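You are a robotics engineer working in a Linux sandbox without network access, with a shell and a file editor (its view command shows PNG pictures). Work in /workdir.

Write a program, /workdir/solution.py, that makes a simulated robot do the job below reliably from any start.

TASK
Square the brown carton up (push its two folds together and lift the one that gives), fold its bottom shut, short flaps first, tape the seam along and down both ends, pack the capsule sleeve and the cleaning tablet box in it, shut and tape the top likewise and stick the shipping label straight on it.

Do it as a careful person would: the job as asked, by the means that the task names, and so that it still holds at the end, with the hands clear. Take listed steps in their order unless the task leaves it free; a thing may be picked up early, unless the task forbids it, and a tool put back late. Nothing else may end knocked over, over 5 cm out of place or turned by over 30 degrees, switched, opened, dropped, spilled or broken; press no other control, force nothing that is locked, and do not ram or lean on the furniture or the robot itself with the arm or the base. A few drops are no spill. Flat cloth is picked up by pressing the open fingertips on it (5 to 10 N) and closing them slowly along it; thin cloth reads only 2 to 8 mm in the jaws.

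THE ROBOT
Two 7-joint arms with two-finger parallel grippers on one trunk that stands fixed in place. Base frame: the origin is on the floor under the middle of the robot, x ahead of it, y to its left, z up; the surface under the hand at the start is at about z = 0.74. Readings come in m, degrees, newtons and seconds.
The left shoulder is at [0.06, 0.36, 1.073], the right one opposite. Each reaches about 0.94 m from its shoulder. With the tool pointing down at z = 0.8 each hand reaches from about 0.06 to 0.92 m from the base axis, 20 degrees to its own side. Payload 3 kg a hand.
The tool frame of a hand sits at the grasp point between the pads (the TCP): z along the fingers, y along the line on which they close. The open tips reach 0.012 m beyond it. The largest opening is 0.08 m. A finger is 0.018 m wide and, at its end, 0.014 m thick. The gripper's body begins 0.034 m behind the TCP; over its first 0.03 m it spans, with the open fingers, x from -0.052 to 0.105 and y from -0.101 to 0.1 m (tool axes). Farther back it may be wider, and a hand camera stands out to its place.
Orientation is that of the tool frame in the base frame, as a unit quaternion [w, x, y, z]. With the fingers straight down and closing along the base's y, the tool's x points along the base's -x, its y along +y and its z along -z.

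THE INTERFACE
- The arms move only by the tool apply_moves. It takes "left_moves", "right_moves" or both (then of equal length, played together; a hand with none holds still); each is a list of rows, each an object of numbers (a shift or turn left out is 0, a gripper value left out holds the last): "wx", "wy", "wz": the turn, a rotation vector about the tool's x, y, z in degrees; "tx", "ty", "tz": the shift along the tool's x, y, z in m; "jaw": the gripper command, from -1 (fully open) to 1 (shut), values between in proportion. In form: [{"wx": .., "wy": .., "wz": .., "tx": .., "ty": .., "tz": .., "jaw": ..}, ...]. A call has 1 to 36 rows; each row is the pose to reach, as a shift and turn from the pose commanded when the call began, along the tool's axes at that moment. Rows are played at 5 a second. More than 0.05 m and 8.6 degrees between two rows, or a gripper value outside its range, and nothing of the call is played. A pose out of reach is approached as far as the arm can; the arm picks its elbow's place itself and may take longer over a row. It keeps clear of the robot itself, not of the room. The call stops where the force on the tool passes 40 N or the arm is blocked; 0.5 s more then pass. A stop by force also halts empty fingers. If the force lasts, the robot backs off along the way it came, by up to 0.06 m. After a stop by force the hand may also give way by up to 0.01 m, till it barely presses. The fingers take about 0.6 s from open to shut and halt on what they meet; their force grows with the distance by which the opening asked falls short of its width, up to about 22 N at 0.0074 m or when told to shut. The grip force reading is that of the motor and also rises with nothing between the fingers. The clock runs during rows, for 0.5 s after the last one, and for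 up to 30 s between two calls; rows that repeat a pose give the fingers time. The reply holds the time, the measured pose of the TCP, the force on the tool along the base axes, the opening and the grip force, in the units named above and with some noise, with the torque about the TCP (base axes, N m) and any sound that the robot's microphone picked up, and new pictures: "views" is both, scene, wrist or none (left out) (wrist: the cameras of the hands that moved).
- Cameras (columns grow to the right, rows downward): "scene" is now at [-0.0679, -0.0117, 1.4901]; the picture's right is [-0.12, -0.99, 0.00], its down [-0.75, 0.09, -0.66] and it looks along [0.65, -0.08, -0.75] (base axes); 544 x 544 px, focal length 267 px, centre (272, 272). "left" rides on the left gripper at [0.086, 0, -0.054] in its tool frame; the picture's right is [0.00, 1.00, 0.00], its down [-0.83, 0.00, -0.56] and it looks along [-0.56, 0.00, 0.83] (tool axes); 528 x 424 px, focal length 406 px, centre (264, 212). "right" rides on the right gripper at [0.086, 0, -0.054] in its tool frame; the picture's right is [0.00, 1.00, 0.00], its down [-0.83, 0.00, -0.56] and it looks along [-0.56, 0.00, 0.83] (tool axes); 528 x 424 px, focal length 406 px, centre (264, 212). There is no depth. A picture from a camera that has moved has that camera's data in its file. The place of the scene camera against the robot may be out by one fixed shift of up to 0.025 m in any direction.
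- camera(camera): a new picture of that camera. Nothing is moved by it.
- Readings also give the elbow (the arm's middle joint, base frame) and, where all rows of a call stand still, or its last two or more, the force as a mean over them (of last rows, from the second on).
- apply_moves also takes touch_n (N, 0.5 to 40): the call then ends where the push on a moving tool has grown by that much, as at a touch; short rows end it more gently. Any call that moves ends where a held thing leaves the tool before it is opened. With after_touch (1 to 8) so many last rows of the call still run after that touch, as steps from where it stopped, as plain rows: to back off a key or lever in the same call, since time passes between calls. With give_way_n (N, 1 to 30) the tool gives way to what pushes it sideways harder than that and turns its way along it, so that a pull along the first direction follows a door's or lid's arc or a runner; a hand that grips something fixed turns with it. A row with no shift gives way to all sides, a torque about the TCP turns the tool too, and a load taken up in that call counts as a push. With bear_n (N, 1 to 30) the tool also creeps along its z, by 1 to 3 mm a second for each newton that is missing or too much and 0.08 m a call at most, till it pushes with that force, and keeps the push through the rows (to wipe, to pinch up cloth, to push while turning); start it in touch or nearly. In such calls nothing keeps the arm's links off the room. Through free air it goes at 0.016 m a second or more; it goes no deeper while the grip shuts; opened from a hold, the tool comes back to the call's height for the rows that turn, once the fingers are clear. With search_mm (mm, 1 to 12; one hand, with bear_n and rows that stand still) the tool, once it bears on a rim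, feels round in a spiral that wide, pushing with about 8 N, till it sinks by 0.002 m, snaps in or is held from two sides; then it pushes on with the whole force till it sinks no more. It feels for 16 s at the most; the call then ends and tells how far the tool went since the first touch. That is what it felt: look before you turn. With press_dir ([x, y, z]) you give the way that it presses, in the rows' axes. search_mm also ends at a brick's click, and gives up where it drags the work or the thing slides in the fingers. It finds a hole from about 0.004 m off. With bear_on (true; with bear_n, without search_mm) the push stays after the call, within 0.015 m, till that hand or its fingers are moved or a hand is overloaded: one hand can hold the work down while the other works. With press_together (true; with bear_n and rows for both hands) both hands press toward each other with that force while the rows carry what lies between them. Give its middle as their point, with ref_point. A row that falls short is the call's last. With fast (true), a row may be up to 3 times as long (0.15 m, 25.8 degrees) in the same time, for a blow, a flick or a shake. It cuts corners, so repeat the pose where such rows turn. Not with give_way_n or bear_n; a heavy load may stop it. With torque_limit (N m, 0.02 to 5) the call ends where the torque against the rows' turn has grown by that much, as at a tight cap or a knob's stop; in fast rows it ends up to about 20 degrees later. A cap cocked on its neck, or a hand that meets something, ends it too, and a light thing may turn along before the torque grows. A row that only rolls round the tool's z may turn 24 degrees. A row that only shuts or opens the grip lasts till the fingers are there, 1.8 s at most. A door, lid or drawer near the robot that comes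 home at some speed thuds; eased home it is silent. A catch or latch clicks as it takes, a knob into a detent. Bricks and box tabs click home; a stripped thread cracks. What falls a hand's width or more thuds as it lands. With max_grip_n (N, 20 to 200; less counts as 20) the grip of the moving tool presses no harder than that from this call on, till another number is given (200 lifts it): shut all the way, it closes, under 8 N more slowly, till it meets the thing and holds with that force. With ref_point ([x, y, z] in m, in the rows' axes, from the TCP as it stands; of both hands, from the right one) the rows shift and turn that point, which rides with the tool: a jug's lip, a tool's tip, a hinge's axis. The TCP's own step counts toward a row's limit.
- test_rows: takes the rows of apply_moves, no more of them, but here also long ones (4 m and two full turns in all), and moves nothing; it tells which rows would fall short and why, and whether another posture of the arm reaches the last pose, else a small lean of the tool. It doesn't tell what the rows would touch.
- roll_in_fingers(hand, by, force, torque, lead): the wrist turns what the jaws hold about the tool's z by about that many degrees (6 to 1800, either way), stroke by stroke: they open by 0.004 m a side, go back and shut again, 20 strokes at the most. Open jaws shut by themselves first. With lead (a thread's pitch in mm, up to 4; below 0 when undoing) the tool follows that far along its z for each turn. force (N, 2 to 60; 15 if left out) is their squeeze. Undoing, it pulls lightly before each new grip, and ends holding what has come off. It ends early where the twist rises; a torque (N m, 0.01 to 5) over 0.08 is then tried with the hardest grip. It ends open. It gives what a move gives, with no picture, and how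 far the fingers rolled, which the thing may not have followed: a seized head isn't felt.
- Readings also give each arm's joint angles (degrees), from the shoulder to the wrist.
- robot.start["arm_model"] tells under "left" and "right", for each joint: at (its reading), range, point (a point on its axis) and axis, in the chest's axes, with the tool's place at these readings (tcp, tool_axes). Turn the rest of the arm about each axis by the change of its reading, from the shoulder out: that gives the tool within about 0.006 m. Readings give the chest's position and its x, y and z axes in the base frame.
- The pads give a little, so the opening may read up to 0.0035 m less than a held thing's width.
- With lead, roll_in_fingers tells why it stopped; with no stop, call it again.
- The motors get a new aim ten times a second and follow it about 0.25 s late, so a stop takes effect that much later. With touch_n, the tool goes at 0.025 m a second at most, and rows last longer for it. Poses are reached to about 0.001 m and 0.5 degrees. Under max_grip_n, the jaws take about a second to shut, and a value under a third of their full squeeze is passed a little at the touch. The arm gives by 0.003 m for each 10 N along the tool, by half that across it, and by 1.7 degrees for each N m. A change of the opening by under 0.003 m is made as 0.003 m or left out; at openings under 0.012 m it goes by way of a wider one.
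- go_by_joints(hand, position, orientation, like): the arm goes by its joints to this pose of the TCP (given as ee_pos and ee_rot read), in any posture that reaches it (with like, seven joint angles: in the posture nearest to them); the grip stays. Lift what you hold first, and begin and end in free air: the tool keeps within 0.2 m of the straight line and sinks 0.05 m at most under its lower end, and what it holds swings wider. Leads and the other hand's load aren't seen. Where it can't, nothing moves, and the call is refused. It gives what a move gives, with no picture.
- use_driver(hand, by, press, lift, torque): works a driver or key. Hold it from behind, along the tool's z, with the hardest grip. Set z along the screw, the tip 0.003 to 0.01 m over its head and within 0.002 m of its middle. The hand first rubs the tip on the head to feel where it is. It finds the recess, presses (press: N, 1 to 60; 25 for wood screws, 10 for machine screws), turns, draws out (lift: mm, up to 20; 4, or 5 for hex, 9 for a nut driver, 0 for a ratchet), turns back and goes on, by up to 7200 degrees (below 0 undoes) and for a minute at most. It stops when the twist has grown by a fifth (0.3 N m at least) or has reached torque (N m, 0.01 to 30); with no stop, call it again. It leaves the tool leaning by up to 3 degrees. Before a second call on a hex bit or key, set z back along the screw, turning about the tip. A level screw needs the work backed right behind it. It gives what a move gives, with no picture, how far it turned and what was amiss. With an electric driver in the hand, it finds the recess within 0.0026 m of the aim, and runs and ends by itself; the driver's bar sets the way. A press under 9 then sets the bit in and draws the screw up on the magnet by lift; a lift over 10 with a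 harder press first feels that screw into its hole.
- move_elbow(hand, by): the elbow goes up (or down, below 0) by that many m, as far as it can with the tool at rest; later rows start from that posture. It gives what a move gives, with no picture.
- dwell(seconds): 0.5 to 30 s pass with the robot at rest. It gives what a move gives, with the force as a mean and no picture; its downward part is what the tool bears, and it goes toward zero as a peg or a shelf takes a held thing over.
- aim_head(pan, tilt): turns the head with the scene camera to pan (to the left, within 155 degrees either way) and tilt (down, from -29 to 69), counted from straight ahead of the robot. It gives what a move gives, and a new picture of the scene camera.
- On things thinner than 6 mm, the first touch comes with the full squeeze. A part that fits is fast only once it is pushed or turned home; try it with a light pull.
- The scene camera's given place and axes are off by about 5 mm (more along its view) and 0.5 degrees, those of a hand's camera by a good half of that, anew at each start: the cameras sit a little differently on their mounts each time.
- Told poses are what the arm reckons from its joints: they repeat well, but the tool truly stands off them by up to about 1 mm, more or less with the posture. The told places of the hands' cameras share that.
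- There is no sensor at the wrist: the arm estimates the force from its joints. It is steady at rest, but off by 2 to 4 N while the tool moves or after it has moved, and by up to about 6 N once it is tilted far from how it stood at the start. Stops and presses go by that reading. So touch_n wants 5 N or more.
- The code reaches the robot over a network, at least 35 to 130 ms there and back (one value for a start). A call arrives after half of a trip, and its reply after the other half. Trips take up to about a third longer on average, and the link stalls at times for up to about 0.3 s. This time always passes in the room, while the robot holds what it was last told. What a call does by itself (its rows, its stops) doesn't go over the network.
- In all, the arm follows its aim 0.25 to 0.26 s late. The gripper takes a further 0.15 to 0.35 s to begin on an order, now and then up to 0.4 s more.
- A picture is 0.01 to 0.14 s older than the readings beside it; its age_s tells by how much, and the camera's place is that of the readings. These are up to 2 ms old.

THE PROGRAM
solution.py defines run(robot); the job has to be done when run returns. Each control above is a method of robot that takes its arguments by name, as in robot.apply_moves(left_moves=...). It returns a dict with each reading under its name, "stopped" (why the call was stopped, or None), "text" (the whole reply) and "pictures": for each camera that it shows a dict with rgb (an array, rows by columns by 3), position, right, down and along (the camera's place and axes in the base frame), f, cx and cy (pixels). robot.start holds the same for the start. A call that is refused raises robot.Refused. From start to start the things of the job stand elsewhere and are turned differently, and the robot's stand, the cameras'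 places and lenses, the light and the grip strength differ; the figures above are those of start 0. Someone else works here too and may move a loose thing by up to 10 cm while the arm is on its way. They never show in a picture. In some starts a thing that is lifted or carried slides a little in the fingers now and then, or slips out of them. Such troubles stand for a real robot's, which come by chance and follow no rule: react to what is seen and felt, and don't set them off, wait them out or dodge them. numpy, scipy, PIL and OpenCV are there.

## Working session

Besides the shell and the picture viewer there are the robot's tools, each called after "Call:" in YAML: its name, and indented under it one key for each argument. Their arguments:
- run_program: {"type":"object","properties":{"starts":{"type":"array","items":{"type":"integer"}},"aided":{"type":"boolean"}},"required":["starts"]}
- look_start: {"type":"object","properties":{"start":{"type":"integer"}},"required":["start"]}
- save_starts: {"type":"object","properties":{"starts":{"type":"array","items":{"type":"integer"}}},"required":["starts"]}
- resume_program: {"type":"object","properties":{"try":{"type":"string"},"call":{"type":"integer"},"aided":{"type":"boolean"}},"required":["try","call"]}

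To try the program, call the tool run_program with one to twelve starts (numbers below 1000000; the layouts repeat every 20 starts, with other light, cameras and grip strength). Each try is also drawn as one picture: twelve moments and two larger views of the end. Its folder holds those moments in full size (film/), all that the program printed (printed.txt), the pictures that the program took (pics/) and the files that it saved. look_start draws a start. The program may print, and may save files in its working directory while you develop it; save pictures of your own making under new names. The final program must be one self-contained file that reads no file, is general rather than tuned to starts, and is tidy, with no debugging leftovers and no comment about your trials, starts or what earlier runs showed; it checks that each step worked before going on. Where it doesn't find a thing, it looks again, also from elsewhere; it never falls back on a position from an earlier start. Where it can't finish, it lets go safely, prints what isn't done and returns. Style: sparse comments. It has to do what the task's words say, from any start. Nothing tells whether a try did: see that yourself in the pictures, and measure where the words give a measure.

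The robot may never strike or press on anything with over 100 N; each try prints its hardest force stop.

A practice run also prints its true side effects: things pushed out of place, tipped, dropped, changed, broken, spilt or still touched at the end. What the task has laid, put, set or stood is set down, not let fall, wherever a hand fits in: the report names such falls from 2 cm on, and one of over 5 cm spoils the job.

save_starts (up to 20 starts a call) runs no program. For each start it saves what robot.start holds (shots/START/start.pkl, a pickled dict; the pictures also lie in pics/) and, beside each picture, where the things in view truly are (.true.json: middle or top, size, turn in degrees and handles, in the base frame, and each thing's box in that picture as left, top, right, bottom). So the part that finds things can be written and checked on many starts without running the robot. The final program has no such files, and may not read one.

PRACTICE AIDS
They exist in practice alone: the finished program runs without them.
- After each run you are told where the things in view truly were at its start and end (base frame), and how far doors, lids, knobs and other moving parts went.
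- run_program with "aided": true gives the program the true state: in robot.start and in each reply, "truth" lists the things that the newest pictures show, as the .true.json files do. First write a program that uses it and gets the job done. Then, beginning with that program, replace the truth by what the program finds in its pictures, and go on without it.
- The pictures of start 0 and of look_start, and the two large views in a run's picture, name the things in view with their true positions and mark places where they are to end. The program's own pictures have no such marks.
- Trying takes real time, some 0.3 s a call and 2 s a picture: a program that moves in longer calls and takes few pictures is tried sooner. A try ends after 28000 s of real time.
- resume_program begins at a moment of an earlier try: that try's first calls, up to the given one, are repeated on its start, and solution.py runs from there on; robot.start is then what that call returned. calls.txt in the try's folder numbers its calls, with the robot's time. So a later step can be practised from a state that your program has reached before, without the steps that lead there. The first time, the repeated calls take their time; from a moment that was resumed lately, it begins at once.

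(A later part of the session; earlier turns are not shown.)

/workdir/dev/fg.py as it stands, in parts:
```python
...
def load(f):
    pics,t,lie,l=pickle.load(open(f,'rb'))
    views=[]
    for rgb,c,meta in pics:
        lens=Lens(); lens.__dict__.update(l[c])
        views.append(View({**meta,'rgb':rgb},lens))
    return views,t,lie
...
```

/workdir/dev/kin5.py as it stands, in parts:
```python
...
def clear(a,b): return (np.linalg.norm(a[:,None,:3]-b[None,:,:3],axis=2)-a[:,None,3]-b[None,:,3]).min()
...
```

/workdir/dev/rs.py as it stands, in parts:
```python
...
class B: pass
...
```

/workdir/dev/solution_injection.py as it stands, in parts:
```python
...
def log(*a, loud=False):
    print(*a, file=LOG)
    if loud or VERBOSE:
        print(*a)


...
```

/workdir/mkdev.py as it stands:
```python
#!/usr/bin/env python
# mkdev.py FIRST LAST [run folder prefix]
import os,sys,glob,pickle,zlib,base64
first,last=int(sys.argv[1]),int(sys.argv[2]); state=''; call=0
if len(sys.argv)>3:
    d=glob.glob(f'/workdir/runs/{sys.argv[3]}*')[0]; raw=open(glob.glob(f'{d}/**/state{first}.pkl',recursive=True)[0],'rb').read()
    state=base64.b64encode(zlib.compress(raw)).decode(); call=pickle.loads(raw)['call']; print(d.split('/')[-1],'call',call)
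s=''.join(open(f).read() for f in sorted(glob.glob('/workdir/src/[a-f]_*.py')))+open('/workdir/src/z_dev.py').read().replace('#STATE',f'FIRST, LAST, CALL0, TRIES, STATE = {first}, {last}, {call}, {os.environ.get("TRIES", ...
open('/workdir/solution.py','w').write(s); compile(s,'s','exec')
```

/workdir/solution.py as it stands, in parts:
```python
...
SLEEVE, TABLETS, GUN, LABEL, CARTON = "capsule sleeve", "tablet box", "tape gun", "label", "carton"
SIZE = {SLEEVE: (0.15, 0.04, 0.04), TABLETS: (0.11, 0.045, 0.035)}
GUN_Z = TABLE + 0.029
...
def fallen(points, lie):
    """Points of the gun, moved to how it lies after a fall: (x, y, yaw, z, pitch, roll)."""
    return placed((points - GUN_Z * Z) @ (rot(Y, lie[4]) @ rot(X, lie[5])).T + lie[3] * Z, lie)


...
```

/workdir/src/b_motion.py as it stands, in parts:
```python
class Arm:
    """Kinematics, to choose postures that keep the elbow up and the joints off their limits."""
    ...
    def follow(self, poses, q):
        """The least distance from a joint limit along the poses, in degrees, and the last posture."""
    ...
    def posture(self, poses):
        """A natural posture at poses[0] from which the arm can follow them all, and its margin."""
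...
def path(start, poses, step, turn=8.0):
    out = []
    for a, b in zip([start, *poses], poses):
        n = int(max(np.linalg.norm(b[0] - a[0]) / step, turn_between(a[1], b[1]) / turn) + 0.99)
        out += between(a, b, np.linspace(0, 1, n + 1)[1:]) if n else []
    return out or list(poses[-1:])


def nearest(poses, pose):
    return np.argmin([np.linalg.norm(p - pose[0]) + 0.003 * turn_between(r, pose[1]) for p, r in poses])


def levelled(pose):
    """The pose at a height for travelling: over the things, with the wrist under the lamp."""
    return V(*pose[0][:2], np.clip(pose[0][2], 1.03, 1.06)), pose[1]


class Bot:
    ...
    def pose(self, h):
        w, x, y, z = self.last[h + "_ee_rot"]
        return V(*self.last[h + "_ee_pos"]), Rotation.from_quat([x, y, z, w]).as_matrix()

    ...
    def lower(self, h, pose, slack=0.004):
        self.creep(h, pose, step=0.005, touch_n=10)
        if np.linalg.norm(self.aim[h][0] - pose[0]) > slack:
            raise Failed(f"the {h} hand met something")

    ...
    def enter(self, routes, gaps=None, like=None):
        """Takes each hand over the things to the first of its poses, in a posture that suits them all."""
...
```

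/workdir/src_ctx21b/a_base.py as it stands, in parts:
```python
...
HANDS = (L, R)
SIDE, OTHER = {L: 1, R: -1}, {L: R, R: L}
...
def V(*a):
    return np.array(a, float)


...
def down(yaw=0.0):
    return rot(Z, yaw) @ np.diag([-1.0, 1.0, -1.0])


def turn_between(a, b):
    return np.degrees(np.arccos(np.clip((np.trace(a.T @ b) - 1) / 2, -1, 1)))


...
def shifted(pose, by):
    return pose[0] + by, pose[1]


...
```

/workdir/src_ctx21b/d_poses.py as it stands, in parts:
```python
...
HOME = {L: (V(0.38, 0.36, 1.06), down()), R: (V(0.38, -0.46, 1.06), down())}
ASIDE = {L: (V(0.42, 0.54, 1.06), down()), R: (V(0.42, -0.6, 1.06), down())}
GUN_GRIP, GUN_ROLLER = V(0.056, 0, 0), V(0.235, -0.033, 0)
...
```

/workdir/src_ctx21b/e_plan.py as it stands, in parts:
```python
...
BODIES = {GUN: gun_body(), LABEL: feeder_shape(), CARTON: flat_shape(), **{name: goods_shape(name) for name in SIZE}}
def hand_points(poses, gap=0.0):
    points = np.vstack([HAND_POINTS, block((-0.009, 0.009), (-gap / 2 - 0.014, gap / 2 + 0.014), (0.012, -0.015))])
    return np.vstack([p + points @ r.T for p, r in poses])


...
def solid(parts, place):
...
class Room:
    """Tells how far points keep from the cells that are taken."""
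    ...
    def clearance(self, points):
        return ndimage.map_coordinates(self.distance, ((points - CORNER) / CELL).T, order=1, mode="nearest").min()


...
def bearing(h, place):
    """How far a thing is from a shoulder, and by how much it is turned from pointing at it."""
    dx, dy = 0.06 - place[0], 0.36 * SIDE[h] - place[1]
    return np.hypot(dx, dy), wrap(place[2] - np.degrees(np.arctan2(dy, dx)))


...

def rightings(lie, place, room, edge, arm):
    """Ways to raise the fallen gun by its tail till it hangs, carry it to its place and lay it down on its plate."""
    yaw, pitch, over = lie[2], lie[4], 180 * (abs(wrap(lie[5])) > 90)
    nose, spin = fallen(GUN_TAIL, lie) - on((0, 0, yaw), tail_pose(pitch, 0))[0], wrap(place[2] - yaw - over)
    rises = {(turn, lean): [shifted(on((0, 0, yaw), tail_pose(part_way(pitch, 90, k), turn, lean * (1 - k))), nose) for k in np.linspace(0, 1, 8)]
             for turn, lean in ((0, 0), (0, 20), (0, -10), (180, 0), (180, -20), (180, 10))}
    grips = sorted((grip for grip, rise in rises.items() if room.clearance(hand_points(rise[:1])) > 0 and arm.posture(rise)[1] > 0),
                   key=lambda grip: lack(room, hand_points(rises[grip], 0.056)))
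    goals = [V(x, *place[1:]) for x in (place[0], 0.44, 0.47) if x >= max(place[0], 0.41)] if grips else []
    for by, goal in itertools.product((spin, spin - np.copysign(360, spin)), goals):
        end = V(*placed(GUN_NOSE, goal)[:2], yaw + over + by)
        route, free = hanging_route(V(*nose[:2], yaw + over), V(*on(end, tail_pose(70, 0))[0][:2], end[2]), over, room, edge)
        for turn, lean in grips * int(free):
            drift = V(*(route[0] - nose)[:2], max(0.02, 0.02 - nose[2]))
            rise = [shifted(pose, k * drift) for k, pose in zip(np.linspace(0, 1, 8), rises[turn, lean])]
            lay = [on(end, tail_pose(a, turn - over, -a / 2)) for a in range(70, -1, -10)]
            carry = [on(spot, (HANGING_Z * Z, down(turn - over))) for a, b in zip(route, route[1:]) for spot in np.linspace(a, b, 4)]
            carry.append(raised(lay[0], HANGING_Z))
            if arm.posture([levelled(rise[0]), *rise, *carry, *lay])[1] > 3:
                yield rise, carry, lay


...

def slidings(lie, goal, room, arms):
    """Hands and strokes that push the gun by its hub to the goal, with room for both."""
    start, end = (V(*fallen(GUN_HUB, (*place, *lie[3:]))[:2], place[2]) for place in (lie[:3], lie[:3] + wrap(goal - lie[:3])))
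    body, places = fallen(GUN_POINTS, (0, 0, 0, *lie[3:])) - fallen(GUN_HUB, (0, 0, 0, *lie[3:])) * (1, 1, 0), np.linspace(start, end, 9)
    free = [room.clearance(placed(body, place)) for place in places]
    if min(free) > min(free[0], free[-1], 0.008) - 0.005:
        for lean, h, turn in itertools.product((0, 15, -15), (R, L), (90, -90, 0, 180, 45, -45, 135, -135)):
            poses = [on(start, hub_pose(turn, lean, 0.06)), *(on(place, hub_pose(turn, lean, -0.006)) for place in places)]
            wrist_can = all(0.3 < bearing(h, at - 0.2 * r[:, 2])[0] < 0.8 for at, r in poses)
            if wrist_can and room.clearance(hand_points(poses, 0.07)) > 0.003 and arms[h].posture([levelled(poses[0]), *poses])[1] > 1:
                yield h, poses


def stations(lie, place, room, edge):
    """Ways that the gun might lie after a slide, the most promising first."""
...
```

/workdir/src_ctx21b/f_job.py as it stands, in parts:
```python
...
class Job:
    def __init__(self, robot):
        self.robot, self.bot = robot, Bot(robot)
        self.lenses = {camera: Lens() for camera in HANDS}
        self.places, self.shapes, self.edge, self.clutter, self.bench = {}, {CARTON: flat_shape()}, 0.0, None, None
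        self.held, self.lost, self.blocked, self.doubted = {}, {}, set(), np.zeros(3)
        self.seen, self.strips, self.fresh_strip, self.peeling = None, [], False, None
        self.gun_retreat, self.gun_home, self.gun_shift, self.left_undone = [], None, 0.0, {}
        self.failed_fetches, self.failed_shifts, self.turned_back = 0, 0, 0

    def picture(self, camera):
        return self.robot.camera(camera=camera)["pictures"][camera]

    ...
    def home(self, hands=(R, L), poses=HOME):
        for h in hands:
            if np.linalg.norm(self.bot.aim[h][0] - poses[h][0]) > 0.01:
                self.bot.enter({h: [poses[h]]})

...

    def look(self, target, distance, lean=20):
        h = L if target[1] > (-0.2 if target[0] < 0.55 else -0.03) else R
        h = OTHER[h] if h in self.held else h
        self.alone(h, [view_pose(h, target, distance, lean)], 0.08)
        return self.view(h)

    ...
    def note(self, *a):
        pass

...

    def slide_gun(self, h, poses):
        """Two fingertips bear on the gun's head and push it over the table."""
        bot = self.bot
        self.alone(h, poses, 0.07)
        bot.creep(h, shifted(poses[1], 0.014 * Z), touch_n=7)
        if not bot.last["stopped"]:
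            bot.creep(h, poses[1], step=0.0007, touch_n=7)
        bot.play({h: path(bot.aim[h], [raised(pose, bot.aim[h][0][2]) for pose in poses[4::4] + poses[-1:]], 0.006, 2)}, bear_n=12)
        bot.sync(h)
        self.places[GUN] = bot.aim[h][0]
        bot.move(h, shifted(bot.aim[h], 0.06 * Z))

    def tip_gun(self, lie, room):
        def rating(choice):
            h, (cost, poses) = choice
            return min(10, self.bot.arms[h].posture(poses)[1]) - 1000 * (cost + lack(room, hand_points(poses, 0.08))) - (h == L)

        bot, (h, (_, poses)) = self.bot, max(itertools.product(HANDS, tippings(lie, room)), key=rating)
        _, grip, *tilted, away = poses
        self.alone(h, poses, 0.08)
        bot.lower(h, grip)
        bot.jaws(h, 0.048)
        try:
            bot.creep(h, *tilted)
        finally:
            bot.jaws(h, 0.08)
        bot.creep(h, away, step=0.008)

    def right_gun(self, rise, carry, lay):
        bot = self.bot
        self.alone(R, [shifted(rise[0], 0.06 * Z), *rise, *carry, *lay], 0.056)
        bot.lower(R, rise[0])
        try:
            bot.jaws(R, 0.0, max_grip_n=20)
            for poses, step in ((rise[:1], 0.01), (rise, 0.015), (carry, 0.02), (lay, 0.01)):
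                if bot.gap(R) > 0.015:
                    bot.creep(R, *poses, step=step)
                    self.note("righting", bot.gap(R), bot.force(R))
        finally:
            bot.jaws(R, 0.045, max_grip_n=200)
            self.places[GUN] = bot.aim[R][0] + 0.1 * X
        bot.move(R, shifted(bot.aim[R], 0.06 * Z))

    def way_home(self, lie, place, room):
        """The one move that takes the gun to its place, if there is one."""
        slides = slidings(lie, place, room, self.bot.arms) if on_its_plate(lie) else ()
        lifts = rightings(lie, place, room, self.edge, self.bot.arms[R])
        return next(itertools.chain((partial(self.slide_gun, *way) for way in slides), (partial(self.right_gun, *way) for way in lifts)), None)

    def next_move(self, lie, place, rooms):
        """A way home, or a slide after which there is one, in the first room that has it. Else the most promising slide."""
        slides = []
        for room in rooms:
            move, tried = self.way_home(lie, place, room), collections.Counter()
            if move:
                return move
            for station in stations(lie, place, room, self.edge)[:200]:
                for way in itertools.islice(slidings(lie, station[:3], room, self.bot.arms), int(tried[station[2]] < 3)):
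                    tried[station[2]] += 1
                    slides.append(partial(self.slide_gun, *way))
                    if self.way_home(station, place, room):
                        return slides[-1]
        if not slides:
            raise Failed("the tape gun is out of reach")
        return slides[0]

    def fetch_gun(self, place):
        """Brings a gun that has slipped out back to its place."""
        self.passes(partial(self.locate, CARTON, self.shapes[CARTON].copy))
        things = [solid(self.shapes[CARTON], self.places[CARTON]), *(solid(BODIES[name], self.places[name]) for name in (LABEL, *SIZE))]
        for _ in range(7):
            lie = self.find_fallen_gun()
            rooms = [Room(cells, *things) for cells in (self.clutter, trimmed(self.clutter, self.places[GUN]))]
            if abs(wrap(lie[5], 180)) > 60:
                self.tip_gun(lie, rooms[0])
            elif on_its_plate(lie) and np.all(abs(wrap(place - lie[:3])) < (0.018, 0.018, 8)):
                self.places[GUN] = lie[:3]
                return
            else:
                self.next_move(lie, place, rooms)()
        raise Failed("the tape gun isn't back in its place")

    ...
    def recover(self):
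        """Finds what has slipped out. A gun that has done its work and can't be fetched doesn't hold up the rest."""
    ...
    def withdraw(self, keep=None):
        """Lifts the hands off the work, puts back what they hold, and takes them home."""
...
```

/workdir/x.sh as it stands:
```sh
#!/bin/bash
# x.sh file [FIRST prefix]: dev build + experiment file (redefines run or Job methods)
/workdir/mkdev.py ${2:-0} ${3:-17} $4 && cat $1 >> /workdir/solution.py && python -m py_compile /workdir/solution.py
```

```bash
cd /workdir && cat > dev/x_fetch1.py <<'EOF'


def carry_out(self, before, step):
    try:
        self.recover()
        log("RECOVERED")
    except (Failed, self.robot.Refused) as trouble:
        print("Trouble", trouble)
        self.note("trouble")
        print(self.bot.last["text"][:900])
        self.picture(R)
        self.withdraw()
    return False


Job.carry_out = carry_out
EOF
./x.sh dev/x_fetch1.py 6 7 178_start12001
```

```text
178_start12001 call 163
```

Call:
resume_program:
  try: "178_start12001"
  call: 163
  aided: true

```text
start 12001: the program ran to its end; ended at 467 s after 25 calls; force stops 1, the hardest at 51 N; side effects: none; picture: runs/179_start12001/film.png
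truly, at the start (base frame, m): capsule sleeve middle [0.601, 0.11, 0.76], turned -64.0 degrees; brown carton inside top [0.351, 0.055, 0.813], turned -68.0 degrees; cleaning tablet box middle [0.61, -0.183, 0.757], turned -57.0 degrees; shipping label middle [0.474, 0.31, 0.815], turned -96.0 degrees; long dark post middle [0.565, 0.455, 0.832], turned -90.0 degrees; leaflet middle [0.801, -0.138, 0.873], turned -97.0 degrees; brown carton back top flap middle [0.525, -0.025, 0.751], turned to 0.0 degrees (shut 90.0, open 0.0); long dark post middle [0.565, 0.505, 0.832], turned -90.0 degrees; brown carton back wall middle [0.445, -0.058, 0.751], turned to 178.0 degrees (shut 90.0, open 0.0); label feeder middle [0.5, 0.307, 0.777], turned -96.0 degrees; short pale post middle [0.565, 0.555, 0.818], turned -90.0 degrees; brown carton back bottom flap middle [0.365, -0.09, 0.751], turned to 0.0 degrees (shut 90.0, open 0.0); red tape gun middle [0.421, -0.337, 0.769], turned 2.0 degrees; brass thumb nut middle [0.485, 0.46, 0.75], turned -90.0 degrees; short pale post middle [0.565, 0.605, 0.818], turned -90.0 degrees; brass thumb nut middle [0.485, 0.515, 0.75], turned -90.0 degrees
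truly, at the end (base frame, m): brown carton middle [0.345, -0.061, 0.861], turned -88.0 degrees; capsule sleeve middle [0.702, 0.36, 0.76], turned -60.0 degrees; brown carton inside top [0.416, -0.059, 0.906], turned -88.0 degrees; cleaning tablet box middle [0.66, 0.241, 0.757], turned -60.0 degrees; shipping label middle [0.474, 0.311, 0.815], turned -96.0 degrees; long dark post middle [0.565, 0.455, 0.832], turned -90.0 degrees; long dark post middle [0.565, 0.505, 0.832], turned -90.0 degrees; folded orange t-shirt middle [0.472, -0.585, 0.791], turned -90.0 degrees; short pale post middle [0.565, 0.555, 0.818], turned -90.0 degrees; brass thumb nut middle [0.485, 0.46, 0.75], turned -90.0 degrees; brass thumb nut middle [0.485, 0.515, 0.75], turned -90.0 degrees; short pale post middle [0.565, 0.605, 0.818], turned -90.0 degrees; folded orange t-shirt middle [0.472, -0.59, 0.771], turned -89.0 degrees; pale shelf middle [0.37, 0.57, 0.745], turned -90.0 degrees; label feeder middle [0.499, 0.308, 0.777], turned -96.0 degrees; folded orange t-shirt middle [0.471, -0.583, 0.75], turned -91.0 degrees
truly, parts that move: brown carton back top flap turns from 90 (shut) to 0 (open) degrees: 0 at the start, 0 to 1.3 on the way, 0.7 at the end; brown carton back wall turns from 90 (shut) to 0 (open) degrees: 178 at the start, 47.2 to 178 on the way, 92.8 at the end; brown carton back bottom flap turns from 90 (shut) to 0 (open) degrees: 0 at the start, 0 to 90.4 on the way, 53.2 at the end; brown carton left wall turns from 90 (shut) to 0 (open) degrees: 2 at the start, 2 to 132.8 on the way, 87.2 at the end; brown carton left top flap turns from 90 (shut) to 0 (open) degrees: 0 at the start, 0 to 0 on the way, -0 at the end; brown carton left bottom flap turns from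 90 (shut) to 0 (open) degrees: 0 at the start, 0 to 149.8 on the way, 90.8 at the end; brown carton front bottom flap turns from 90 (shut) to 0 (open) degrees: 0 at the start, 0 to 90.3 on the way, 53.2 at the end; brown carton right bottom flap turns from 90 (shut) to 0 (open) degrees: 92.1 at the start, 92.1 to 92.1 on the way, 92.1 at the end
6 tape the bottom t0 c163
  car 0.416 -0.062 [2.1] m0.93 err -0 0 0.2 bb53 bw93 lb91 lt-0 lw87
  fallen 175 0.378 0.281 -43 z0.763 p-2 r177 m0.83 4 | true 0.380 0.282 -43 z0.761 tilt 176
  ! 182 right hand out of reach, approached as far as the arm can: row 13 (row 13: the arm would meet the other arm; short by 0.028 m and 0.0 degrees)
Trouble the right arm fell short
  TROUBLE c182 ['recover', 'fetch_gun', 'right_gun', 'alone', 'enter', 'move_all', 'play']
[(array([0.42, 0.54, 1.06]), [-20.1, -24.7, -6.2, 145.6, -2.8, 59.1, -24.4]), (array([0.352, 0.276, 1.029]), [66.9, 35.1, 4.7, 73.8, -21.1, 80.4, -60.9])]
time_s: 457.2
left_ee_pos: [0.4198, 0.5403, 1.0598]
left_ee_rot: [-0.001, 0.0, 1.0, -0.002]
left_contact_force: [-0.7, 0.2, 1.0]
left_ft_torque: [0.01, -0.05, -0.08]
left_finger_gap: 0.0801
left_finger_force: 0.2
left_joint angles: [-20.1, -24.7, -6.2, 145.6, -2.8, 59.1, -24.4]
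left_elbow: [0.0029, 0.349, 1.3939]
right_ee_pos: [0.3522, 0.2764, 1.0294]
right_ee_rot: [0.063, 0.917, -0.36, 0.16]
right_contact_force: [0.3, -1.6, -1.4]
right_ft_torque: [0.4, -0.18, -0.1]
right_finger_gap: 0.056
right_finger_force: 0.0
right_joint angles: [66.9, 35.1, 4.7, 73.8, -21.1, 80.4, -60.9]
right_elbow: [0.1511, -0.1282, 1.2841]
right hand out of reach, approached as far as the arm can: row 13 (row 13: the arm would meet the other arm; short by 0.028 m and 0.0 degrees)
right joints allow a turn about the tool's z of: [190.0, -150.0]
chest position: [-0.0001, 0.0001, 1.073]
chest axes: [[1.0, 0.0001, 0.
  ! 185 left hand out of reach, approached as far as the arm can: row 4 (row 4: the arm would meet the other arm; short by 0.035 m and 0.0 degrees)
  ! 185 stopped in row 4 (left hand): the force on the tool passed its limit at 51 N (the readings are from 
GAVE UP 6
```

```bash
cd /workdir && cp final_v12.py solution.py && cp -r src src_ctx22a && grep -n "HOME\|ASIDE\|MIDDLE =\|HANDS =\|SIDE =" src/*.py | cut -c1-220; grep -n "self.home(" src/*.py; grep -n "bot.enter(" src/f_job.py | cut -c1-170; cat src/g_run.py
```

```text
src/a_base.py:14:HANDS = (L, R)
src/a_base.py:16:TABLE, MIDDLE = 0.74, -0.08
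src/d_poses.py:4:HOME = {L: (V(0.38, 0.36, 1.06), down()), R: (V(0.38, -0.46, 1.06), down())}
src/d_poses.py:5:ASIDE = {L: (V(0.42, 0.54, 1.06), down()), R: (V(0.42, -0.6, 1.06), down())}
src/f_job.py:25:    def home(self, hands=(R, L), poses=HOME):
src/f_job.py:32:        near = min(np.linalg.norm((at - HOME[other][0])[:2]) for at, _ in poses) < 0.3
src/f_job.py:33:        self.home([other], ASIDE if near else HOME)
src/f_job.py:591:        self.home([OTHER[h]], ASIDE if h == R else HOME)
src/f_job.py:33:        self.home([other], ASIDE if near else HOME)
src/f_job.py:520:        self.home([R])
src/f_job.py:591:        self.home([OTHER[h]], ASIDE if h == R else HOME)
src/f_job.py:626:        self.home([h])
src/f_job.py:659:                self.home([h])
28:                self.bot.enter({h: [poses[h]]})
34:        self.bot.enter({h: poses}, {h: gap})
119:        self.bot.enter({h: [on(place, end_view(h, z))] for h in HANDS})
141:        self.bot.enter({h: [LOOKOUT[h]] for h in HANDS}, {h: 0.08 for h in HANDS})
251:        bot.enter({h: [shifted(outside[h], 0.012 * Z), *(on(place, square_pose(h, a)) for a in (45, 90))] for h in (R, L)}, {L: 0.0, R: 0.046})
284:        self.bot.enter({h: [pose(h, 0, 0.08, 0.045), pose(h, 0), pose(h, 0.3, 0.015), pose(h, 0.6, 0.015), pose(h, 1)] for h in (R, L)},
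323:        bot.enter({h: [on(place, shifted(pose(h, start, hover), 0.03 * Z)), *(on(place, pose(h, a)) for a in (start, 10, 90, limit))]
351:        bot.enter({R: [high, above, pose]}, {R: 0.05}, like)
367:            self.bot.enter({h: way_back}, like=like)
521:        bot.enter({L: holding(-0.053, 0.13, 0)}, like=WRIST_CLEAR)
592:        bot.enter({h: poses}, {h: 0.045})
617:        bot.enter({h: poses})
618:        bot.enter({other: dab(0.11, 0.12) + dab(0.035, 0) + dab(-0.05, 0)}, {other: 0.03})
656:                    bot.enter({h: self.held[h].way_back}, like=self.held[h].like)
def run(robot):
    job = Job(robot)
    plan, done = job.steps(), 0
    try:
        while done < len(plan) and job.carry_out(plan[max(0, done - 1)], plan[done]):
            done += 1
    finally:
        job.withdraw()
        undone = [*job.left_undone.values(), *(step.what for step in plan[done:])]
        print("Not done: " + "; ".join(undone) if undone else "The job is done.")
```

```bash
cd /workdir && grep -h "other arm" runs/1[0-7]*/log.txt runs/*/printed.txt 2>/dev/null | cut -c1-150 | sort | uniq -c | sort -rn | head -20; grep -l "other arm" runs/*/log.txt 2>/dev/null | tail -20
```

```text
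      2   FAILED the arm was stopped: stopped in row 12 (right hand): the force on the tool passed its limit at 54 N (the readings are from after the stop) (h
      2   ! 470 left hand out of reach, approached as far as the arm can: row 3 (row 3: the arm would meet the other arm; short by 0.035 m and 0.0 degrees)
      2   ! 185 left hand out of reach, approached as far as the arm can: row 4 (row 4: the arm would meet the other arm; short by 0.035 m and 0.0 degrees)
      2   ! 182 right hand out of reach, approached as far as the arm can: row 13 (row 13: the arm would meet the other arm; short by 0.028 m and 0.0 degrees)
      2   ! 170 right hand out of reach, approached as far as the arm can: row 2 (row 2: the arm would meet the other arm; short by 0.018 m and 0.0 degrees)
      2   ! 169 right hand out of reach, approached as far as the arm can: row 1 (row 1: the arm would meet the other arm; short by 0.012 m and 0.0 degrees)
      2   ! 168 left hand out of reach, approached as far as the arm can: row 7 (row 7: the arm would meet the other arm; short by 0.005 m and 0.0 degrees)
      2   ! 167 right hand out of reach, approached as far as the arm can: row 11 (row 11: the arm would meet the other arm; short by 0.004 m and 0.0 degrees)
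      2   ! 154 right hand out of reach, approached as far as the arm can: row 11 (row 11: the arm would meet the other arm; short by 0.008 m and 0.0 degrees)
      1 right hand out of reach, approached as far as the arm can: row 13 (row 13: the arm would meet the other arm; short by 0.028 m and 0.0 degrees)
      1 Trouble in the step 'tape the top': the arm was stopped: stopped in row 2 (right hand): the force on the tool passed its limit at 49 N (the readings a
      1   ! 295 right hand out of reach, approached as far as the arm can: row 10 (row 10: the arm would meet the other arm; short by 0.02 m and 0.0 degrees)
      1   ! 280 left hand out of reach, approached as far as the arm can: row 2 (row 2: the arm would meet the other arm; short by 0.025 m and 0.0 degrees)
      1   ! 278 right hand out of reach, approached as far as the arm can: row 8 (row 8: the arm would meet the other arm; short by 0.022 m and 0.0 degrees)
      1   ! 278 right hand out of reach, approached as far as the arm can: row 10 (row 10: the arm would meet the other arm; short by 0.044 m and 0.0 degrees)
      1   ! 240 left hand out of reach, approached as far as the arm can: row 11 (row 11: the arm would meet the other arm; short by 0.004 m and 0.0 degrees)
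runs/094_start106/log.txt
runs/097_start106/log.txt
runs/098_start106/log.txt
runs/120_start408/log.txt
runs/130_start2019/log.txt
runs/144_start616/log.txt
runs/166_start8016/log.txt
runs/179_start12001/log.txt
```

```bash
cd /workdir && for r in 120_start408 130_start2019 144_start616 166_start8016; do echo == $r; grep -B2 -A4 "other arm" runs/$r/log.txt | grep -v "^  J" | cut -c1-220 | head -16; done; sed -n '/def take_label/,/def see_label/p' src/f_job.py
```

```text
== 120_start408
  TROUBLE c166 ['tape', 'move', 'move_all', 'play']
[(array([ 0.454, -0.097,  0.929]), [65.3, 15.6, -13.3, 133.7, 19.1, 3.1, -13.4]), (array([0.516, 0.119, 1.067]), [27.1, 63.0, 30.0, 28.1, 11.8, 124.5, 57.3])]
  ! 168 left hand out of reach, approached as far as the arm can: row 7 (row 7: the arm would meet the other arm; short by 0.005 m and 0.0 degrees)
  car 0.452 -0.035 [-0.5 85.  50. ] m0.92 err 1 1 -0.5 bb53 bt0 bw93 lb90 lw87
== 130_start2019
  ! 154 right hand out of reach, approached as far as the arm can: row 11 (row 11: the arm would meet the other arm; short by 0.008 m and 0.0 degrees)
  ! 154 stopped in row 12 (right hand): the force on the tool passed its limit at 54 N (the readings are fro
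  FAILED the arm was stopped: stopped in row 12 (right hand): the force on the tool passed its limit at 54 N (the readings are from after the stop) (hand on the other arm); the commanded pose is now the measured one
  TROUBLE c154 ['recover', 'fetch_gun', 'right_gun', 'alone', 'enter', 'move_all', 'play', 'take']
[(array([0.38 , 0.361, 1.06 ]), [-3.0, -41.8, 2.8, 158.1, 1.8, 63.6, -1.7]), (array([0.424, 0.157, 1.03 ]), [51.9, 14.4, 7.7, 107.9, -25.6, 55.0, -92.4])]
== 144_start616
  TROUBLE c467 ['stick_label', 'take_label', 'confirm']
[(array([0.42, 0.54, 1.06]), [-7.6, -26.0, -17.9, 145.7, -9.1, 59.5, -19.3]), (array([0.512, 0.307, 0.891]), [57.8, 51.0, 4.2, 75.2, -63.6, 44.9, -169.9])]
  ! 470 left hand out of reach, approached as far as the arm can: row 3 (row 3: the arm would meet the other arm; short by 0.035 m and 0.0 degrees)
  car 0.427 -0.051 [-5.5 90.  90. ] m0.89 err 2 -1 -0.4 bt90 bw90 lt90 lw90
  tails [0.481 0.271]
== 166_start8016
  confirm tap [0. 0. 0.] 0.7853
  gun [ 26 55 26 57 33 122 61] 22.6000
  ! 167 right hand out of reach, approached as far as the arm can: row 11 (row 11: the arm would meet the other arm; short by 0.004 m and 0.0 degrees)
  SLID 167 gun [-35.  17.  12.] [-33.  21.  12.] 121.0 91
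  TROUBLE c167 ['tape', 'roll', 'play']
[(array([ 0.413, -0.098,  0.928]), [158.1, -38.0, -107.6, 130.6, -86.2, 31.7, 67.5]), (array([0.412, 0.108, 1.045]), [21.4, 48.0, 26.0, 68.0, 32.5, 120.0, 54.8])]
  ! 169 right hand out of reach, approached as far as the arm can: row 1 (row 1: the arm would meet the other arm; short by 0.012 m and 0.0 degrees)
  ! 170 right hand out of reach, approached as far as the arm can: row 2 (row 2: the arm would meet the other arm; short by 0.018 m and 0.0 degrees)
  SLID 174 gun [-33.  21.  12.] [-36.  18.  13.] 0.0 46
    def take_label(self):
        """Pinches the label's free end and peels it off. A jolt as the jaws shut on it doesn't end that."""
        bot, label, place = self.bot, self.locate(LABEL), self.places[CARTON]
        room = self.room(GUN, extra=[solid(box_shape(UPRIGHT), place)])
        h, swing, pitch = self.peeling = choose_peeling(label, place, room, bot.arms, self.blocked)
        self.note("peel", *self.peeling)
        _, before, *bent, peeled, lifted = poses = peel_poses(h, swing, label, pitch)
        self.blocked.add(self.peeling)
        self.home([OTHER[h]], ASIDE if h == R else HOME)
        bot.enter({h: poses}, {h: 0.045})
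        self.blocked.clear()
        self.confirm(LABEL, h)
        bot.move(h, before)
        bot.move(h, bent[0], step=0.01)
        try:
            bot.play({h: bent + bent[-1:] * 5}, {h: [*np.linspace(0.045, 0.014, len(bent))] + [0.0] * 5})
        except Failed:
            if bot.gap(h) > 0.02:
                raise
            bot.jaws(h, 0.0)
        self.held[h] = Load(LABEL, -1, label, (lifted, bent[-1]))
        bot.creep(h, peeled)
        bot.move(h, lifted, step=0.012)

    def stick_label(self):
        if not self.held:
            self.take_label()
        bot, place, (h, swing, _) = self.bot, self.places[CARTON], self.peeling
        *laying, free, away = poses = lay_poses(h, swing, place)
        other = OTHER[h]

        def dab(along, *ups):
            return [on(place, dab_pose(other, along, up)) for up in ups]

        bot.enter({h: poses})
        bot.enter({other: dab(0.11, 0.12) + dab(0.035, 0) + dab(-0.05, 0)}, {other: 0.03})
        bot.creep(h, *laying)
        bot.move(other, *dab(0.02, 0.02))
        bot.creep(other, *dab(0.02, -0.004))
        del self.held[h]
        bot.jaws(h, 0.012)
        bot.creep(h, free, step=0.002)
        bot.move(h, away)
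        self.home([h])
        for along in (0.02, 0.047, 0.0, -0.02, -0.047):
            bot.creep(other, *dab(along, 0.006, -0.004, -0.004, 0.006))
        bot.move(other, raised(bot.aim[other], 1.0))

    def see_label(self):
```

```bash
cd /workdir; sed -n 1,12p src/d_poses.py; sed -n 30,41p src/d_poses.py; python dev/mont.py /tmp/m.png 3 0.8 shots/1/pics/000_scene.png shots/7/pics/000_scene.png shots/14/pics/000_scene.png
```

```text
# Poses are (position, rotation) of a hand, in the axes of the thing that they work on.
LOOKOUT = {L: (V(0.35, 0.27, 1.25), rot(Z, -12) @ rot(Y, 12) @ down()),
           R: (V(0.35, -0.39, 1.25), rot(Z, 12) @ rot(Y, 12) @ down())}
HOME = {L: (V(0.38, 0.36, 1.06), down()), R: (V(0.38, -0.46, 1.06), down())}
ASIDE = {L: (V(0.42, 0.54, 1.06), down()), R: (V(0.42, -0.6, 1.06), down())}
GUN_GRIP, GUN_ROLLER = V(0.056, 0, 0), V(0.235, -0.033, 0)
GUN_TAIL, GUN_HUB, GUN_NOSE, HANGING_Z = V(-0.035, 0, GUN_Z), V(0.128, 0.024, GUN_Z), V(0.247, 0, GUN_Z), 1.085
GUN_TOOL = rot(Y, -17.5) @ down()
WRIST_CLEAR = (70, 25, -15, 125, 25, 0, -10), 6
ELBOW_OUT = (-90, -60, 115, 158, 120, 48, -88), 1




def view_pose(h, target, distance, lean=20):
    along = unit(V(np.tan(np.radians(lean)), -0.15 * SIDE[h], -1))
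    r = frame(along, Y) @ CAMERA_AXES
    return target - distance * along - r @ CAMERA_AT, r


def side_view(target, yaw):
    return target - down(yaw) @ (0.42 * CAMERA_AXES[2] + CAMERA_AT), down(yaw)
```

View /tmp/m.png

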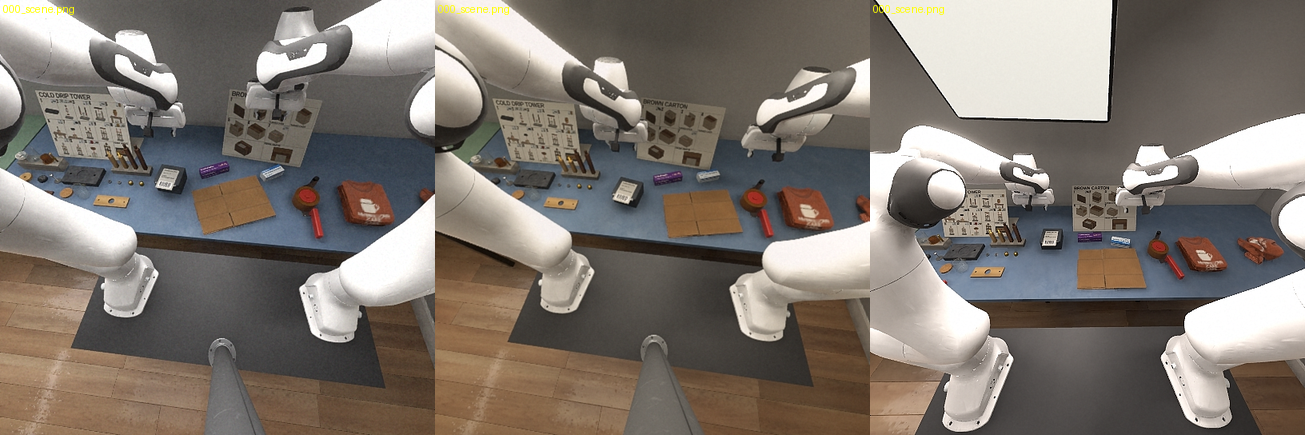

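```bash
cd /workdir && python - <<'EOF'
p='src/d_poses.py'; s=open(p).read()
old=s[s.index("HOME = {L"):s.index("GUN_GRIP, GUN_ROLLER")]
s=s.replace(old,"RESTS = {L: [V(0.38, 0.36, 1.06), V(0.42, 0.54, 1.06), V(0.36, 0.7, 1.06)], R: [V(0.38, -0.46, 1.06), V(0.42, -0.6, 1.06), V(0.36, -0.74, 1.06)]}\n")
open(p,'w').write(s)
p='src/f_job.py'; s=open(p).read()
old=s[s.index("    def home(self"):s.index("    def look(self")]
s=s.replace(old,'''    def home(self, h, coming=()):
        """Takes a hand to its side, the farther out the nearer the other hand is or will come."""
        others = np.array([at for at, _ in (self.bot.aim[OTHER[h]], *coming)])
        rest = max(RESTS[h], key=lambda at: min(0.3, *np.linalg.norm((others - at)[:, :2], axis=1)))
        if np.linalg.norm(self.bot.aim[h][0] - rest) > 0.01:
            self.bot.enter({h: [(rest, down())]})

    def alone(self, h, poses, gap):
        self.home(OTHER[h], poses)
        self.bot.enter({h: poses}, {h: gap})

''')
s=s.replace("self.home([R])","self.home(R)").replace("self.home([h])","self.home(h)")
s=s.replace('''        self.home([OTHER[h]], ASIDE if h == R else HOME)
        bot.enter({h: poses}, {h: 0.045})
''','''        self.alone(h, poses, 0.045)
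''')
open(p,'w').write(s)
EOF
grep -n "HOME\|ASIDE\|self.home(" src/*.py | cut -c1-140; python - <<'EOF'
import sys; sys.path.insert(0,'/workdir/dev')
from rs import *
start=pickle.load(open('/workdir/shots/1/start.pkl','rb'))
arms={h:Arm(start['arm_model'][h],np.array(start['chest position'])) for h in HANDS}
for h in HANDS:
    q,m=arms[h].posture([(RESTS[h][0],down())]); print(h,np.degrees(q).round(),m)
    for r in RESTS[h][1:]:
        m2,q2=arms[h].follow([(RESTS[h][0],down()),(r,down())],q); qq,mm=arms[h].posture([(r,down())]); print('  ',r,np.degrees(q2).round(),round(m2),np.degrees(qq).round(),round(mm))
EOF
./x.sh dev/x_fetch1.py 6 7 178_start12001
```

```text
src/f_job.py:33:        self.home(OTHER[h], poses)
src/f_job.py:520:        self.home(R)
src/f_job.py:625:        self.home(h)
src/f_job.py:658:                self.home(h)
left [ -3. -42.   3. 158.   2.  64.  -2.] 15.921749446199014
   [0.42 0.54 1.06] [-12. -25. -13. 146.  -7.  59. -21.] 16 [-22. -25.  -4. 146.  -2.  59. -25.] 28
   [0.36 0.7  1.06] [-17. -18. -30. 137. -10.  59. -41.] 16 [-41. -15.  -7. 137.  -2.  58. -47.] 37
right [-16. -38.  -1. 156.  -1.  62. -17.] 17.929314850168794
   [ 0.42 -0.6   1.06] [-21. -19. -12. 141.  -5.  58. -30.] 18 [-28. -19.  -5. 141.  -2.  58. -32.] 33
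   [ 0.36 -0.74  1.06] [-26. -11. -25. 132.  -5.  59. -48.] 18 [-44. -10.  -8. 132.  -2.  58. -50.] 42
178_start12001 call 163
```

Call:
resume_program:
  try: "178_start12001"
  call: 163
  aided: true

```text
start 12001: the program ran to its end; ended at 466 s after 25 calls; force stops 0; side effects: none; picture: runs/180_start12001/film.png
truly, at the start (base frame, m): capsule sleeve middle [0.601, 0.11, 0.76], turned -64.0 degrees; brown carton inside top [0.351, 0.055, 0.813], turned -68.0 degrees; cleaning tablet box middle [0.61, -0.183, 0.757], turned -57.0 degrees; shipping label middle [0.474, 0.31, 0.815], turned -96.0 degrees; long dark post middle [0.565, 0.455, 0.832], turned -90.0 degrees; leaflet middle [0.801, -0.138, 0.873], turned -97.0 degrees; brown carton back top flap middle [0.525, -0.025, 0.751], turned to 0.0 degrees (shut 90.0, open 0.0); long dark post middle [0.565, 0.505, 0.832], turned -90.0 degrees; brown carton back wall middle [0.445, -0.058, 0.751], turned to 178.0 degrees (shut 90.0, open 0.0); label feeder middle [0.5, 0.307, 0.777], turned -96.0 degrees; short pale post middle [0.565, 0.555, 0.818], turned -90.0 degrees; brown carton back bottom flap middle [0.365, -0.09, 0.751], turned to 0.0 degrees (shut 90.0, open 0.0); red tape gun middle [0.421, -0.337, 0.769], turned 2.0 degrees; brass thumb nut middle [0.485, 0.46, 0.75], turned -90.0 degrees; short pale post middle [0.565, 0.605, 0.818], turned -90.0 degrees; brass thumb nut middle [0.485, 0.515, 0.75], turned -90.0 degrees
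truly, at the end (base frame, m): brown carton middle [0.345, -0.061, 0.861], turned -88.0 degrees; capsule sleeve middle [0.702, 0.36, 0.76], turned -60.0 degrees; brown carton inside top [0.416, -0.059, 0.906], turned -88.0 degrees; cleaning tablet box middle [0.66, 0.241, 0.757], turned -60.0 degrees; shipping label middle [0.474, 0.311, 0.815], turned -96.0 degrees; small carafe middle [0.395, 0.715, 0.774], turned -90.0 degrees; folded orange t-shirt middle [0.472, -0.585, 0.791], turned -90.0 degrees; folded orange t-shirt middle [0.472, -0.59, 0.771], turned -89.0 degrees; cork coaster middle [0.395, 0.805, 0.745], turned -90.0 degrees; short pale post middle [0.565, 0.605, 0.818], turned -90.0 degrees; pale shelf middle [0.37, 0.57, 0.745], turned -90.0 degrees; slate tower foot middle [0.5, 0.76, 0.753], turned -90.0 degrees; folded orange t-shirt middle [0.471, -0.583, 0.75], turned -91.0 degrees; short pale post middle [0.565, 0.555, 0.818], turned -90.0 degrees; long dark post middle [0.565, 0.505, 0.832], turned -90.0 degrees; brown carton right bottom flap middle [0.42, -0.128, 0.907], turned to 92.1 degrees (shut 90.0, open 0.0)
truly, parts that move: brown carton back top flap turns from 90 (shut) to 0 (open) degrees: 0 at the start, 0 to 0.7 on the way, 0.7 at the end; brown carton back wall turns from 90 (shut) to 0 (open) degrees: 178 at the start, 92.8 to 178 on the way, 92.8 at the end; brown carton back bottom flap turns from 90 (shut) to 0 (open) degrees: 0 at the start, 0 to 53.2 on the way, 53.2 at the end; brown carton left bottom flap turns from 90 (shut) to 0 (open) degrees: 90.8 at the start, 90.8 to 90.8 on the way, 90.8 at the end; brown carton front bottom flap turns from 90 (shut) to 0 (open) degrees: 53.2 at the start, 53.2 to 53.2 on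 the way, 53.2 at the end; brown carton right bottom flap turns from 90 (shut) to 0 (open) degrees: 92.1 at the start, 92.1 to 92.1 on the way, 92.1 at the end; brown carton front top flap turns from 90 (shut) to 0 (open) degrees: 0.7 at the start, 0.7 to 0.7 on the way, 0.7 at the end; brown carton left wall turns from 90 (shut) to 0 (open) degrees: 87.2 at the start, 87.2 to 87.2 on the way, 87.2 at the end
6 tape the bottom t0 c163
  car 0.416 -0.062 [2.2] m0.93 err -1 -0 0.3 bb53 bt1 bw93 lb91 lw87
  fallen 175 0.377 0.281 -43 z0.763 p-2 r176 m0.83 4 | true 0.380 0.282 -43 z0.761 tilt 176
  ! 182 right hand out of reach, approached as far as the arm can: row 16 (row 16: the arm would meet the other arm; short by 0.03 m and 0.0 degrees)
Trouble the right arm fell short
  TROUBLE c182 ['recover', 'fetch_gun', 'right_gun', 'alone', 'enter', 'move_all', 'play']
[(array([0.36, 0.7 , 1.06]), [-39.5, -15.5, -8.6, 137.1, -2.9, 58.4, -46.2]), (array([0.351, 0.305, 0.935]), [42.5, 56.5, 48.5, 66.7, -55.6, 87.0, -45.8])]
time_s: 458.1
left_ee_pos: [0.3602, 0.7002, 1.0605]
left_ee_rot: [-0.002, -0.001, 1.0, 0.0]
left_contact_force: [0.0, 0.5, 1.7]
left_ft_torque: [0.03, 0.01, -0.11]
left_finger_gap: 0.0801
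left_finger_force: 0.0
left_joint angles: [-39.5, -15.5, -8.6, 137.1, -2.9, 58.4, -46.2]
left_elbow: [0.047, 0.366, 1.399]
right_ee_pos: [0.3511, 0.3049, 0.9349]
right_ee_rot: [0.065, 0.916, -0.362, 0.162]
right_contact_force: [0.6, -1.4, -1.1]
right_ft_torque: [0.23, -0.22, 0.06]
right_finger_gap: 0.056
right_finger_force: 0.3
right_joint angles: [42.5, 56.5, 48.5, 66.7, -55.6, 87.0, -45.8]
right_elbow: [0.235, -0.116, 1.2017]
right hand out of reach, approached as far as the arm can: row 16 (row 16: the arm would meet the other arm; short by 0.03 m and 0.0 degrees)
right joints allow a turn about the tool's z of: [0.0, -160.0]
chest position: [0.0, 0.0002, 1.073]
chest axes: [[1.0, 0.0, -0.0001], [0.0
GAVE UP 6
```

```bash
cd /workdir && cp final_v12.py solution.py; sed -n '173,178p' src/e_plan.py; cat dev/h.py | head -30; cat > dev/f12001.py <<'EOF'
import sys,time; sys.path.insert(0,'/workdir/dev')
from rs import *
d='runs/178_start12001'
st=pickle.load(open(d+'/state6.pkl','rb'))
job=Job.__new__(Job); job.__dict__.update(st['job']); job.bot=B(); start=st['start']
job.bot.arms={h:Arm(start['arm_model'][h],np.array(start['chest position'])) for h in HANDS}
lie=V(0.377,0.281,-43,0.763,-2,176); place=job.lost[GUN]
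job.places[GUN]=fallen(V(0.06,0,GUN_Z),lie)
things = [solid(job.shapes[CARTON], job.places[CARTON]), *(solid(BODIES[name], job.places[name]) for name in (LABEL, *SIZE))]
room=Room(job.clutter,*things)
t=time.time()
for rise,carry,lay in rightings(lie,place,room,job.edge,job.bot.arms[R]):
    at,r=rise[0]; print('lift',at.round(3),r[:,2].round(2),r[:,0].round(2),'wrist-L',min(bearing(L,a-0.27*q[:,2])[0] for a,q in rise+carry).round(3),'clear',room.clearance(hand_points(rise,0.056)).round(3))
print(time.time()-t)
n=0
for s in stations(lie,place,room,job.edge)[:200]:
    for h,poses in itertools.islice(slidings(lie,s[:3],room,job.bot.arms),1):
        print('slide',s[:3].round(2),h,poses[0][1][:,2].round(2),'wrist-other',min(bearing(OTHER[h],a-0.27*q[:,2])[0] for a,q in poses).round(3)); n+=1
    if n>8: break
print(time.time()-t)
EOF
python dev/f12001.py
```

```text
def bearing(h, place):
    """How far a thing is from a shoulder, and by how much it is turned from pointing at it."""
    dx, dy = 0.06 - place[0], 0.36 * SIDE[h] - place[1]
    return np.hypot(dx, dy), wrap(place[2] - np.degrees(np.arctan2(dy, dx)))


# offline harness: from h import *
import sys,pickle,time,glob,json,os
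from PIL import Image
for _f in sorted(glob.glob('/workdir/src/[a-f]_*.py')): exec(open(_f).read())
np.set_printoptions(precision=3, suppress=True, linewidth=200)
def pic(f):
    j=json.load(open(f[:-4]+'.json')); j['rgb']=np.array(Image.open(f).convert('RGB')); return j
def rundir(p): return glob.glob(f'/workdir/runs/{p}*')[0]
def pics(d,h): return sorted(glob.glob(f'{d}/pics/*_{h}.png'))
def state(d,k): return pickle.load(open(f'{d}/state{k}.pkl','rb'))
def lenses(d,k=1):
    out={}
    for h,v in state(d,k)['lenses'].items(): out[h]=Lens(); out[h].__dict__.update(v)
    return out
lift [0.351 0.305 0.762] [ 0.25 -0.23 -0.94] [ 0.69 -0.64  0.34] wrist-L 0.224 clear 0.015
1.568150281906128
slide [ 0.32  0.16 -3.  ] right [ 0.  0. -1.] wrist-other 0.435
slide [  0.32   0.28 -43.  ] right [ 0.  0. -1.] wrist-other 0.381
slide [ 0.38  0.16 -3.  ] right [ 0.  0. -1.] wrist-other 0.435
slide [ 0.26  0.16 -3.  ] right [ 0.  0. -1.] wrist-other 0.397
slide [  0.26   0.28 -43.  ] right [ 0.  0. -1.] wrist-other 0.33
slide [  0.32   0.22 -43.  ] left [ 0.  0. -1.] wrist-other 0.582
slide [  0.26   0.22 -43.  ] right [ 0.  0. -1.] wrist-other 0.367
slide [  0.5    0.16 -43.  ] right [ 0.  0. -1.] wrist-other 0.435
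slide [  0.38   0.22 -43.  ] right [ 0.  0. -1.] wrist-other 0.435
2.300075054168701
```

```bash
cd /workdir && python - <<'EOF'
def sub(p, *pairs):
    s=open(p).read()
    for a,b in pairs:
        assert s.count(a)==1,(p,a,s.count(a))
        s=s.replace(a,b)
    open(p,'w').write(s)
sub('src/b_motion.py',('''def nearest(poses, pose):
    return np.argmin([np.linalg.norm(p - pose[0]) + 0.003 * turn_between(r, pose[1]) for p, r in poses])
''','''def apart(a, b):
    return np.linalg.norm(a[0] - b[0]) + 0.003 * turn_between(a[1], b[1])


def nearest(poses, pose):
    return np.argmin([apart(other, pose) for other in poses])
'''))
sub('src/e_plan.py',("def rightings(lie, place, room, edge, arm):","def rightings(lie, place, room, edge, freedom):"),
 ("arm.posture(rise)[1] > 0","freedom(R, rise) > 0"),
 ("arm.posture([levelled(rise[0]), *rise, *carry, *lay])[1] > 3","freedom(R, [levelled(rise[0]), *rise, *carry, *lay]) > 3"),
 ("def slidings(lie, goal, room, arms):","def slidings(lie, goal, room, freedom):"),
 ("arms[h].posture([levelled(poses[0]), *poses])[1] > 1","freedom(h, [levelled(poses[0]), *poses]) > 1"))
sub('src/f_job.py',("self.failed_fetches, self.failed_shifts, self.turned_back = 0, 0, 0","self.tried_grips, self.failed_fetches, self.failed_shifts, self.turned_back = [], 0, 0, 0"),
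 ('''    def slide_gun(self, h, poses):
        """Two fingertips bear on the gun's head and push it over the table."""
        bot = self.bot
        self.alone(h, poses, 0.07)
''','''    def freedom(self, h, poses):
        """An arm's margin on a way to the fallen gun. There is none by the other shoulder, or for a grip that was tried."""
        tried = any(apart(pose, grip) < 0.02 for pose in poses[:3] for grip in self.tried_grips)
        cramped = any(bearing(OTHER[h], at - 0.27 * r[:, 2])[0] < 0.27 for at, r in poses)
        return -180 if tried or cramped else self.bot.arms[h].posture(poses)[1]

    def approach_gun(self, h, poses, gap):
        self.tried_grips.append(poses[1])
        self.alone(h, poses, gap)

    def slide_gun(self, h, poses):
        """Two fingertips bear on the gun's head and push it over the table."""
        bot = self.bot
        self.approach_gun(h, poses, 0.07)
'''),
 ("min(10, self.bot.arms[h].posture(poses)[1]) - 1000","min(10, self.freedom(h, poses)) - 1000"),
 ('''        self.alone(h, poses, 0.08)
        bot.lower(h, grip)''','''        self.approach_gun(h, poses, 0.08)
        bot.lower(h, grip)'''),
 ("self.alone(R, [shifted(rise[0], 0.06 * Z), *rise","self.approach_gun(R, [shifted(rise[0], 0.06 * Z), *rise"),
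 ("slidings(lie, place, room, self.bot.arms)","slidings(lie, place, room, self.freedom)"),
 ("rightings(lie, place, room, self.edge, self.bot.arms[R])","rightings(lie, place, room, self.edge, self.freedom)"),
 ("slidings(lie, station[:3], room, self.bot.arms)","slidings(lie, station[:3], room, self.freedom)"),
 ('''        if not slides:
            raise Failed''','''        if not slides:
            self.tried_grips.clear()
            raise Failed'''),
 ("                self.places[GUN] = lie[:3]\n","                self.places[GUN], self.tried_grips = lie[:3], []\n"))
EOF
sed -i 's/Job.carry_out = carry_out/Job.carry_out = carry_out/' dev/x_fetch1.py; ./mkdev.py 6 7 178_start12001
```

```text
178_start12001 call 163
```

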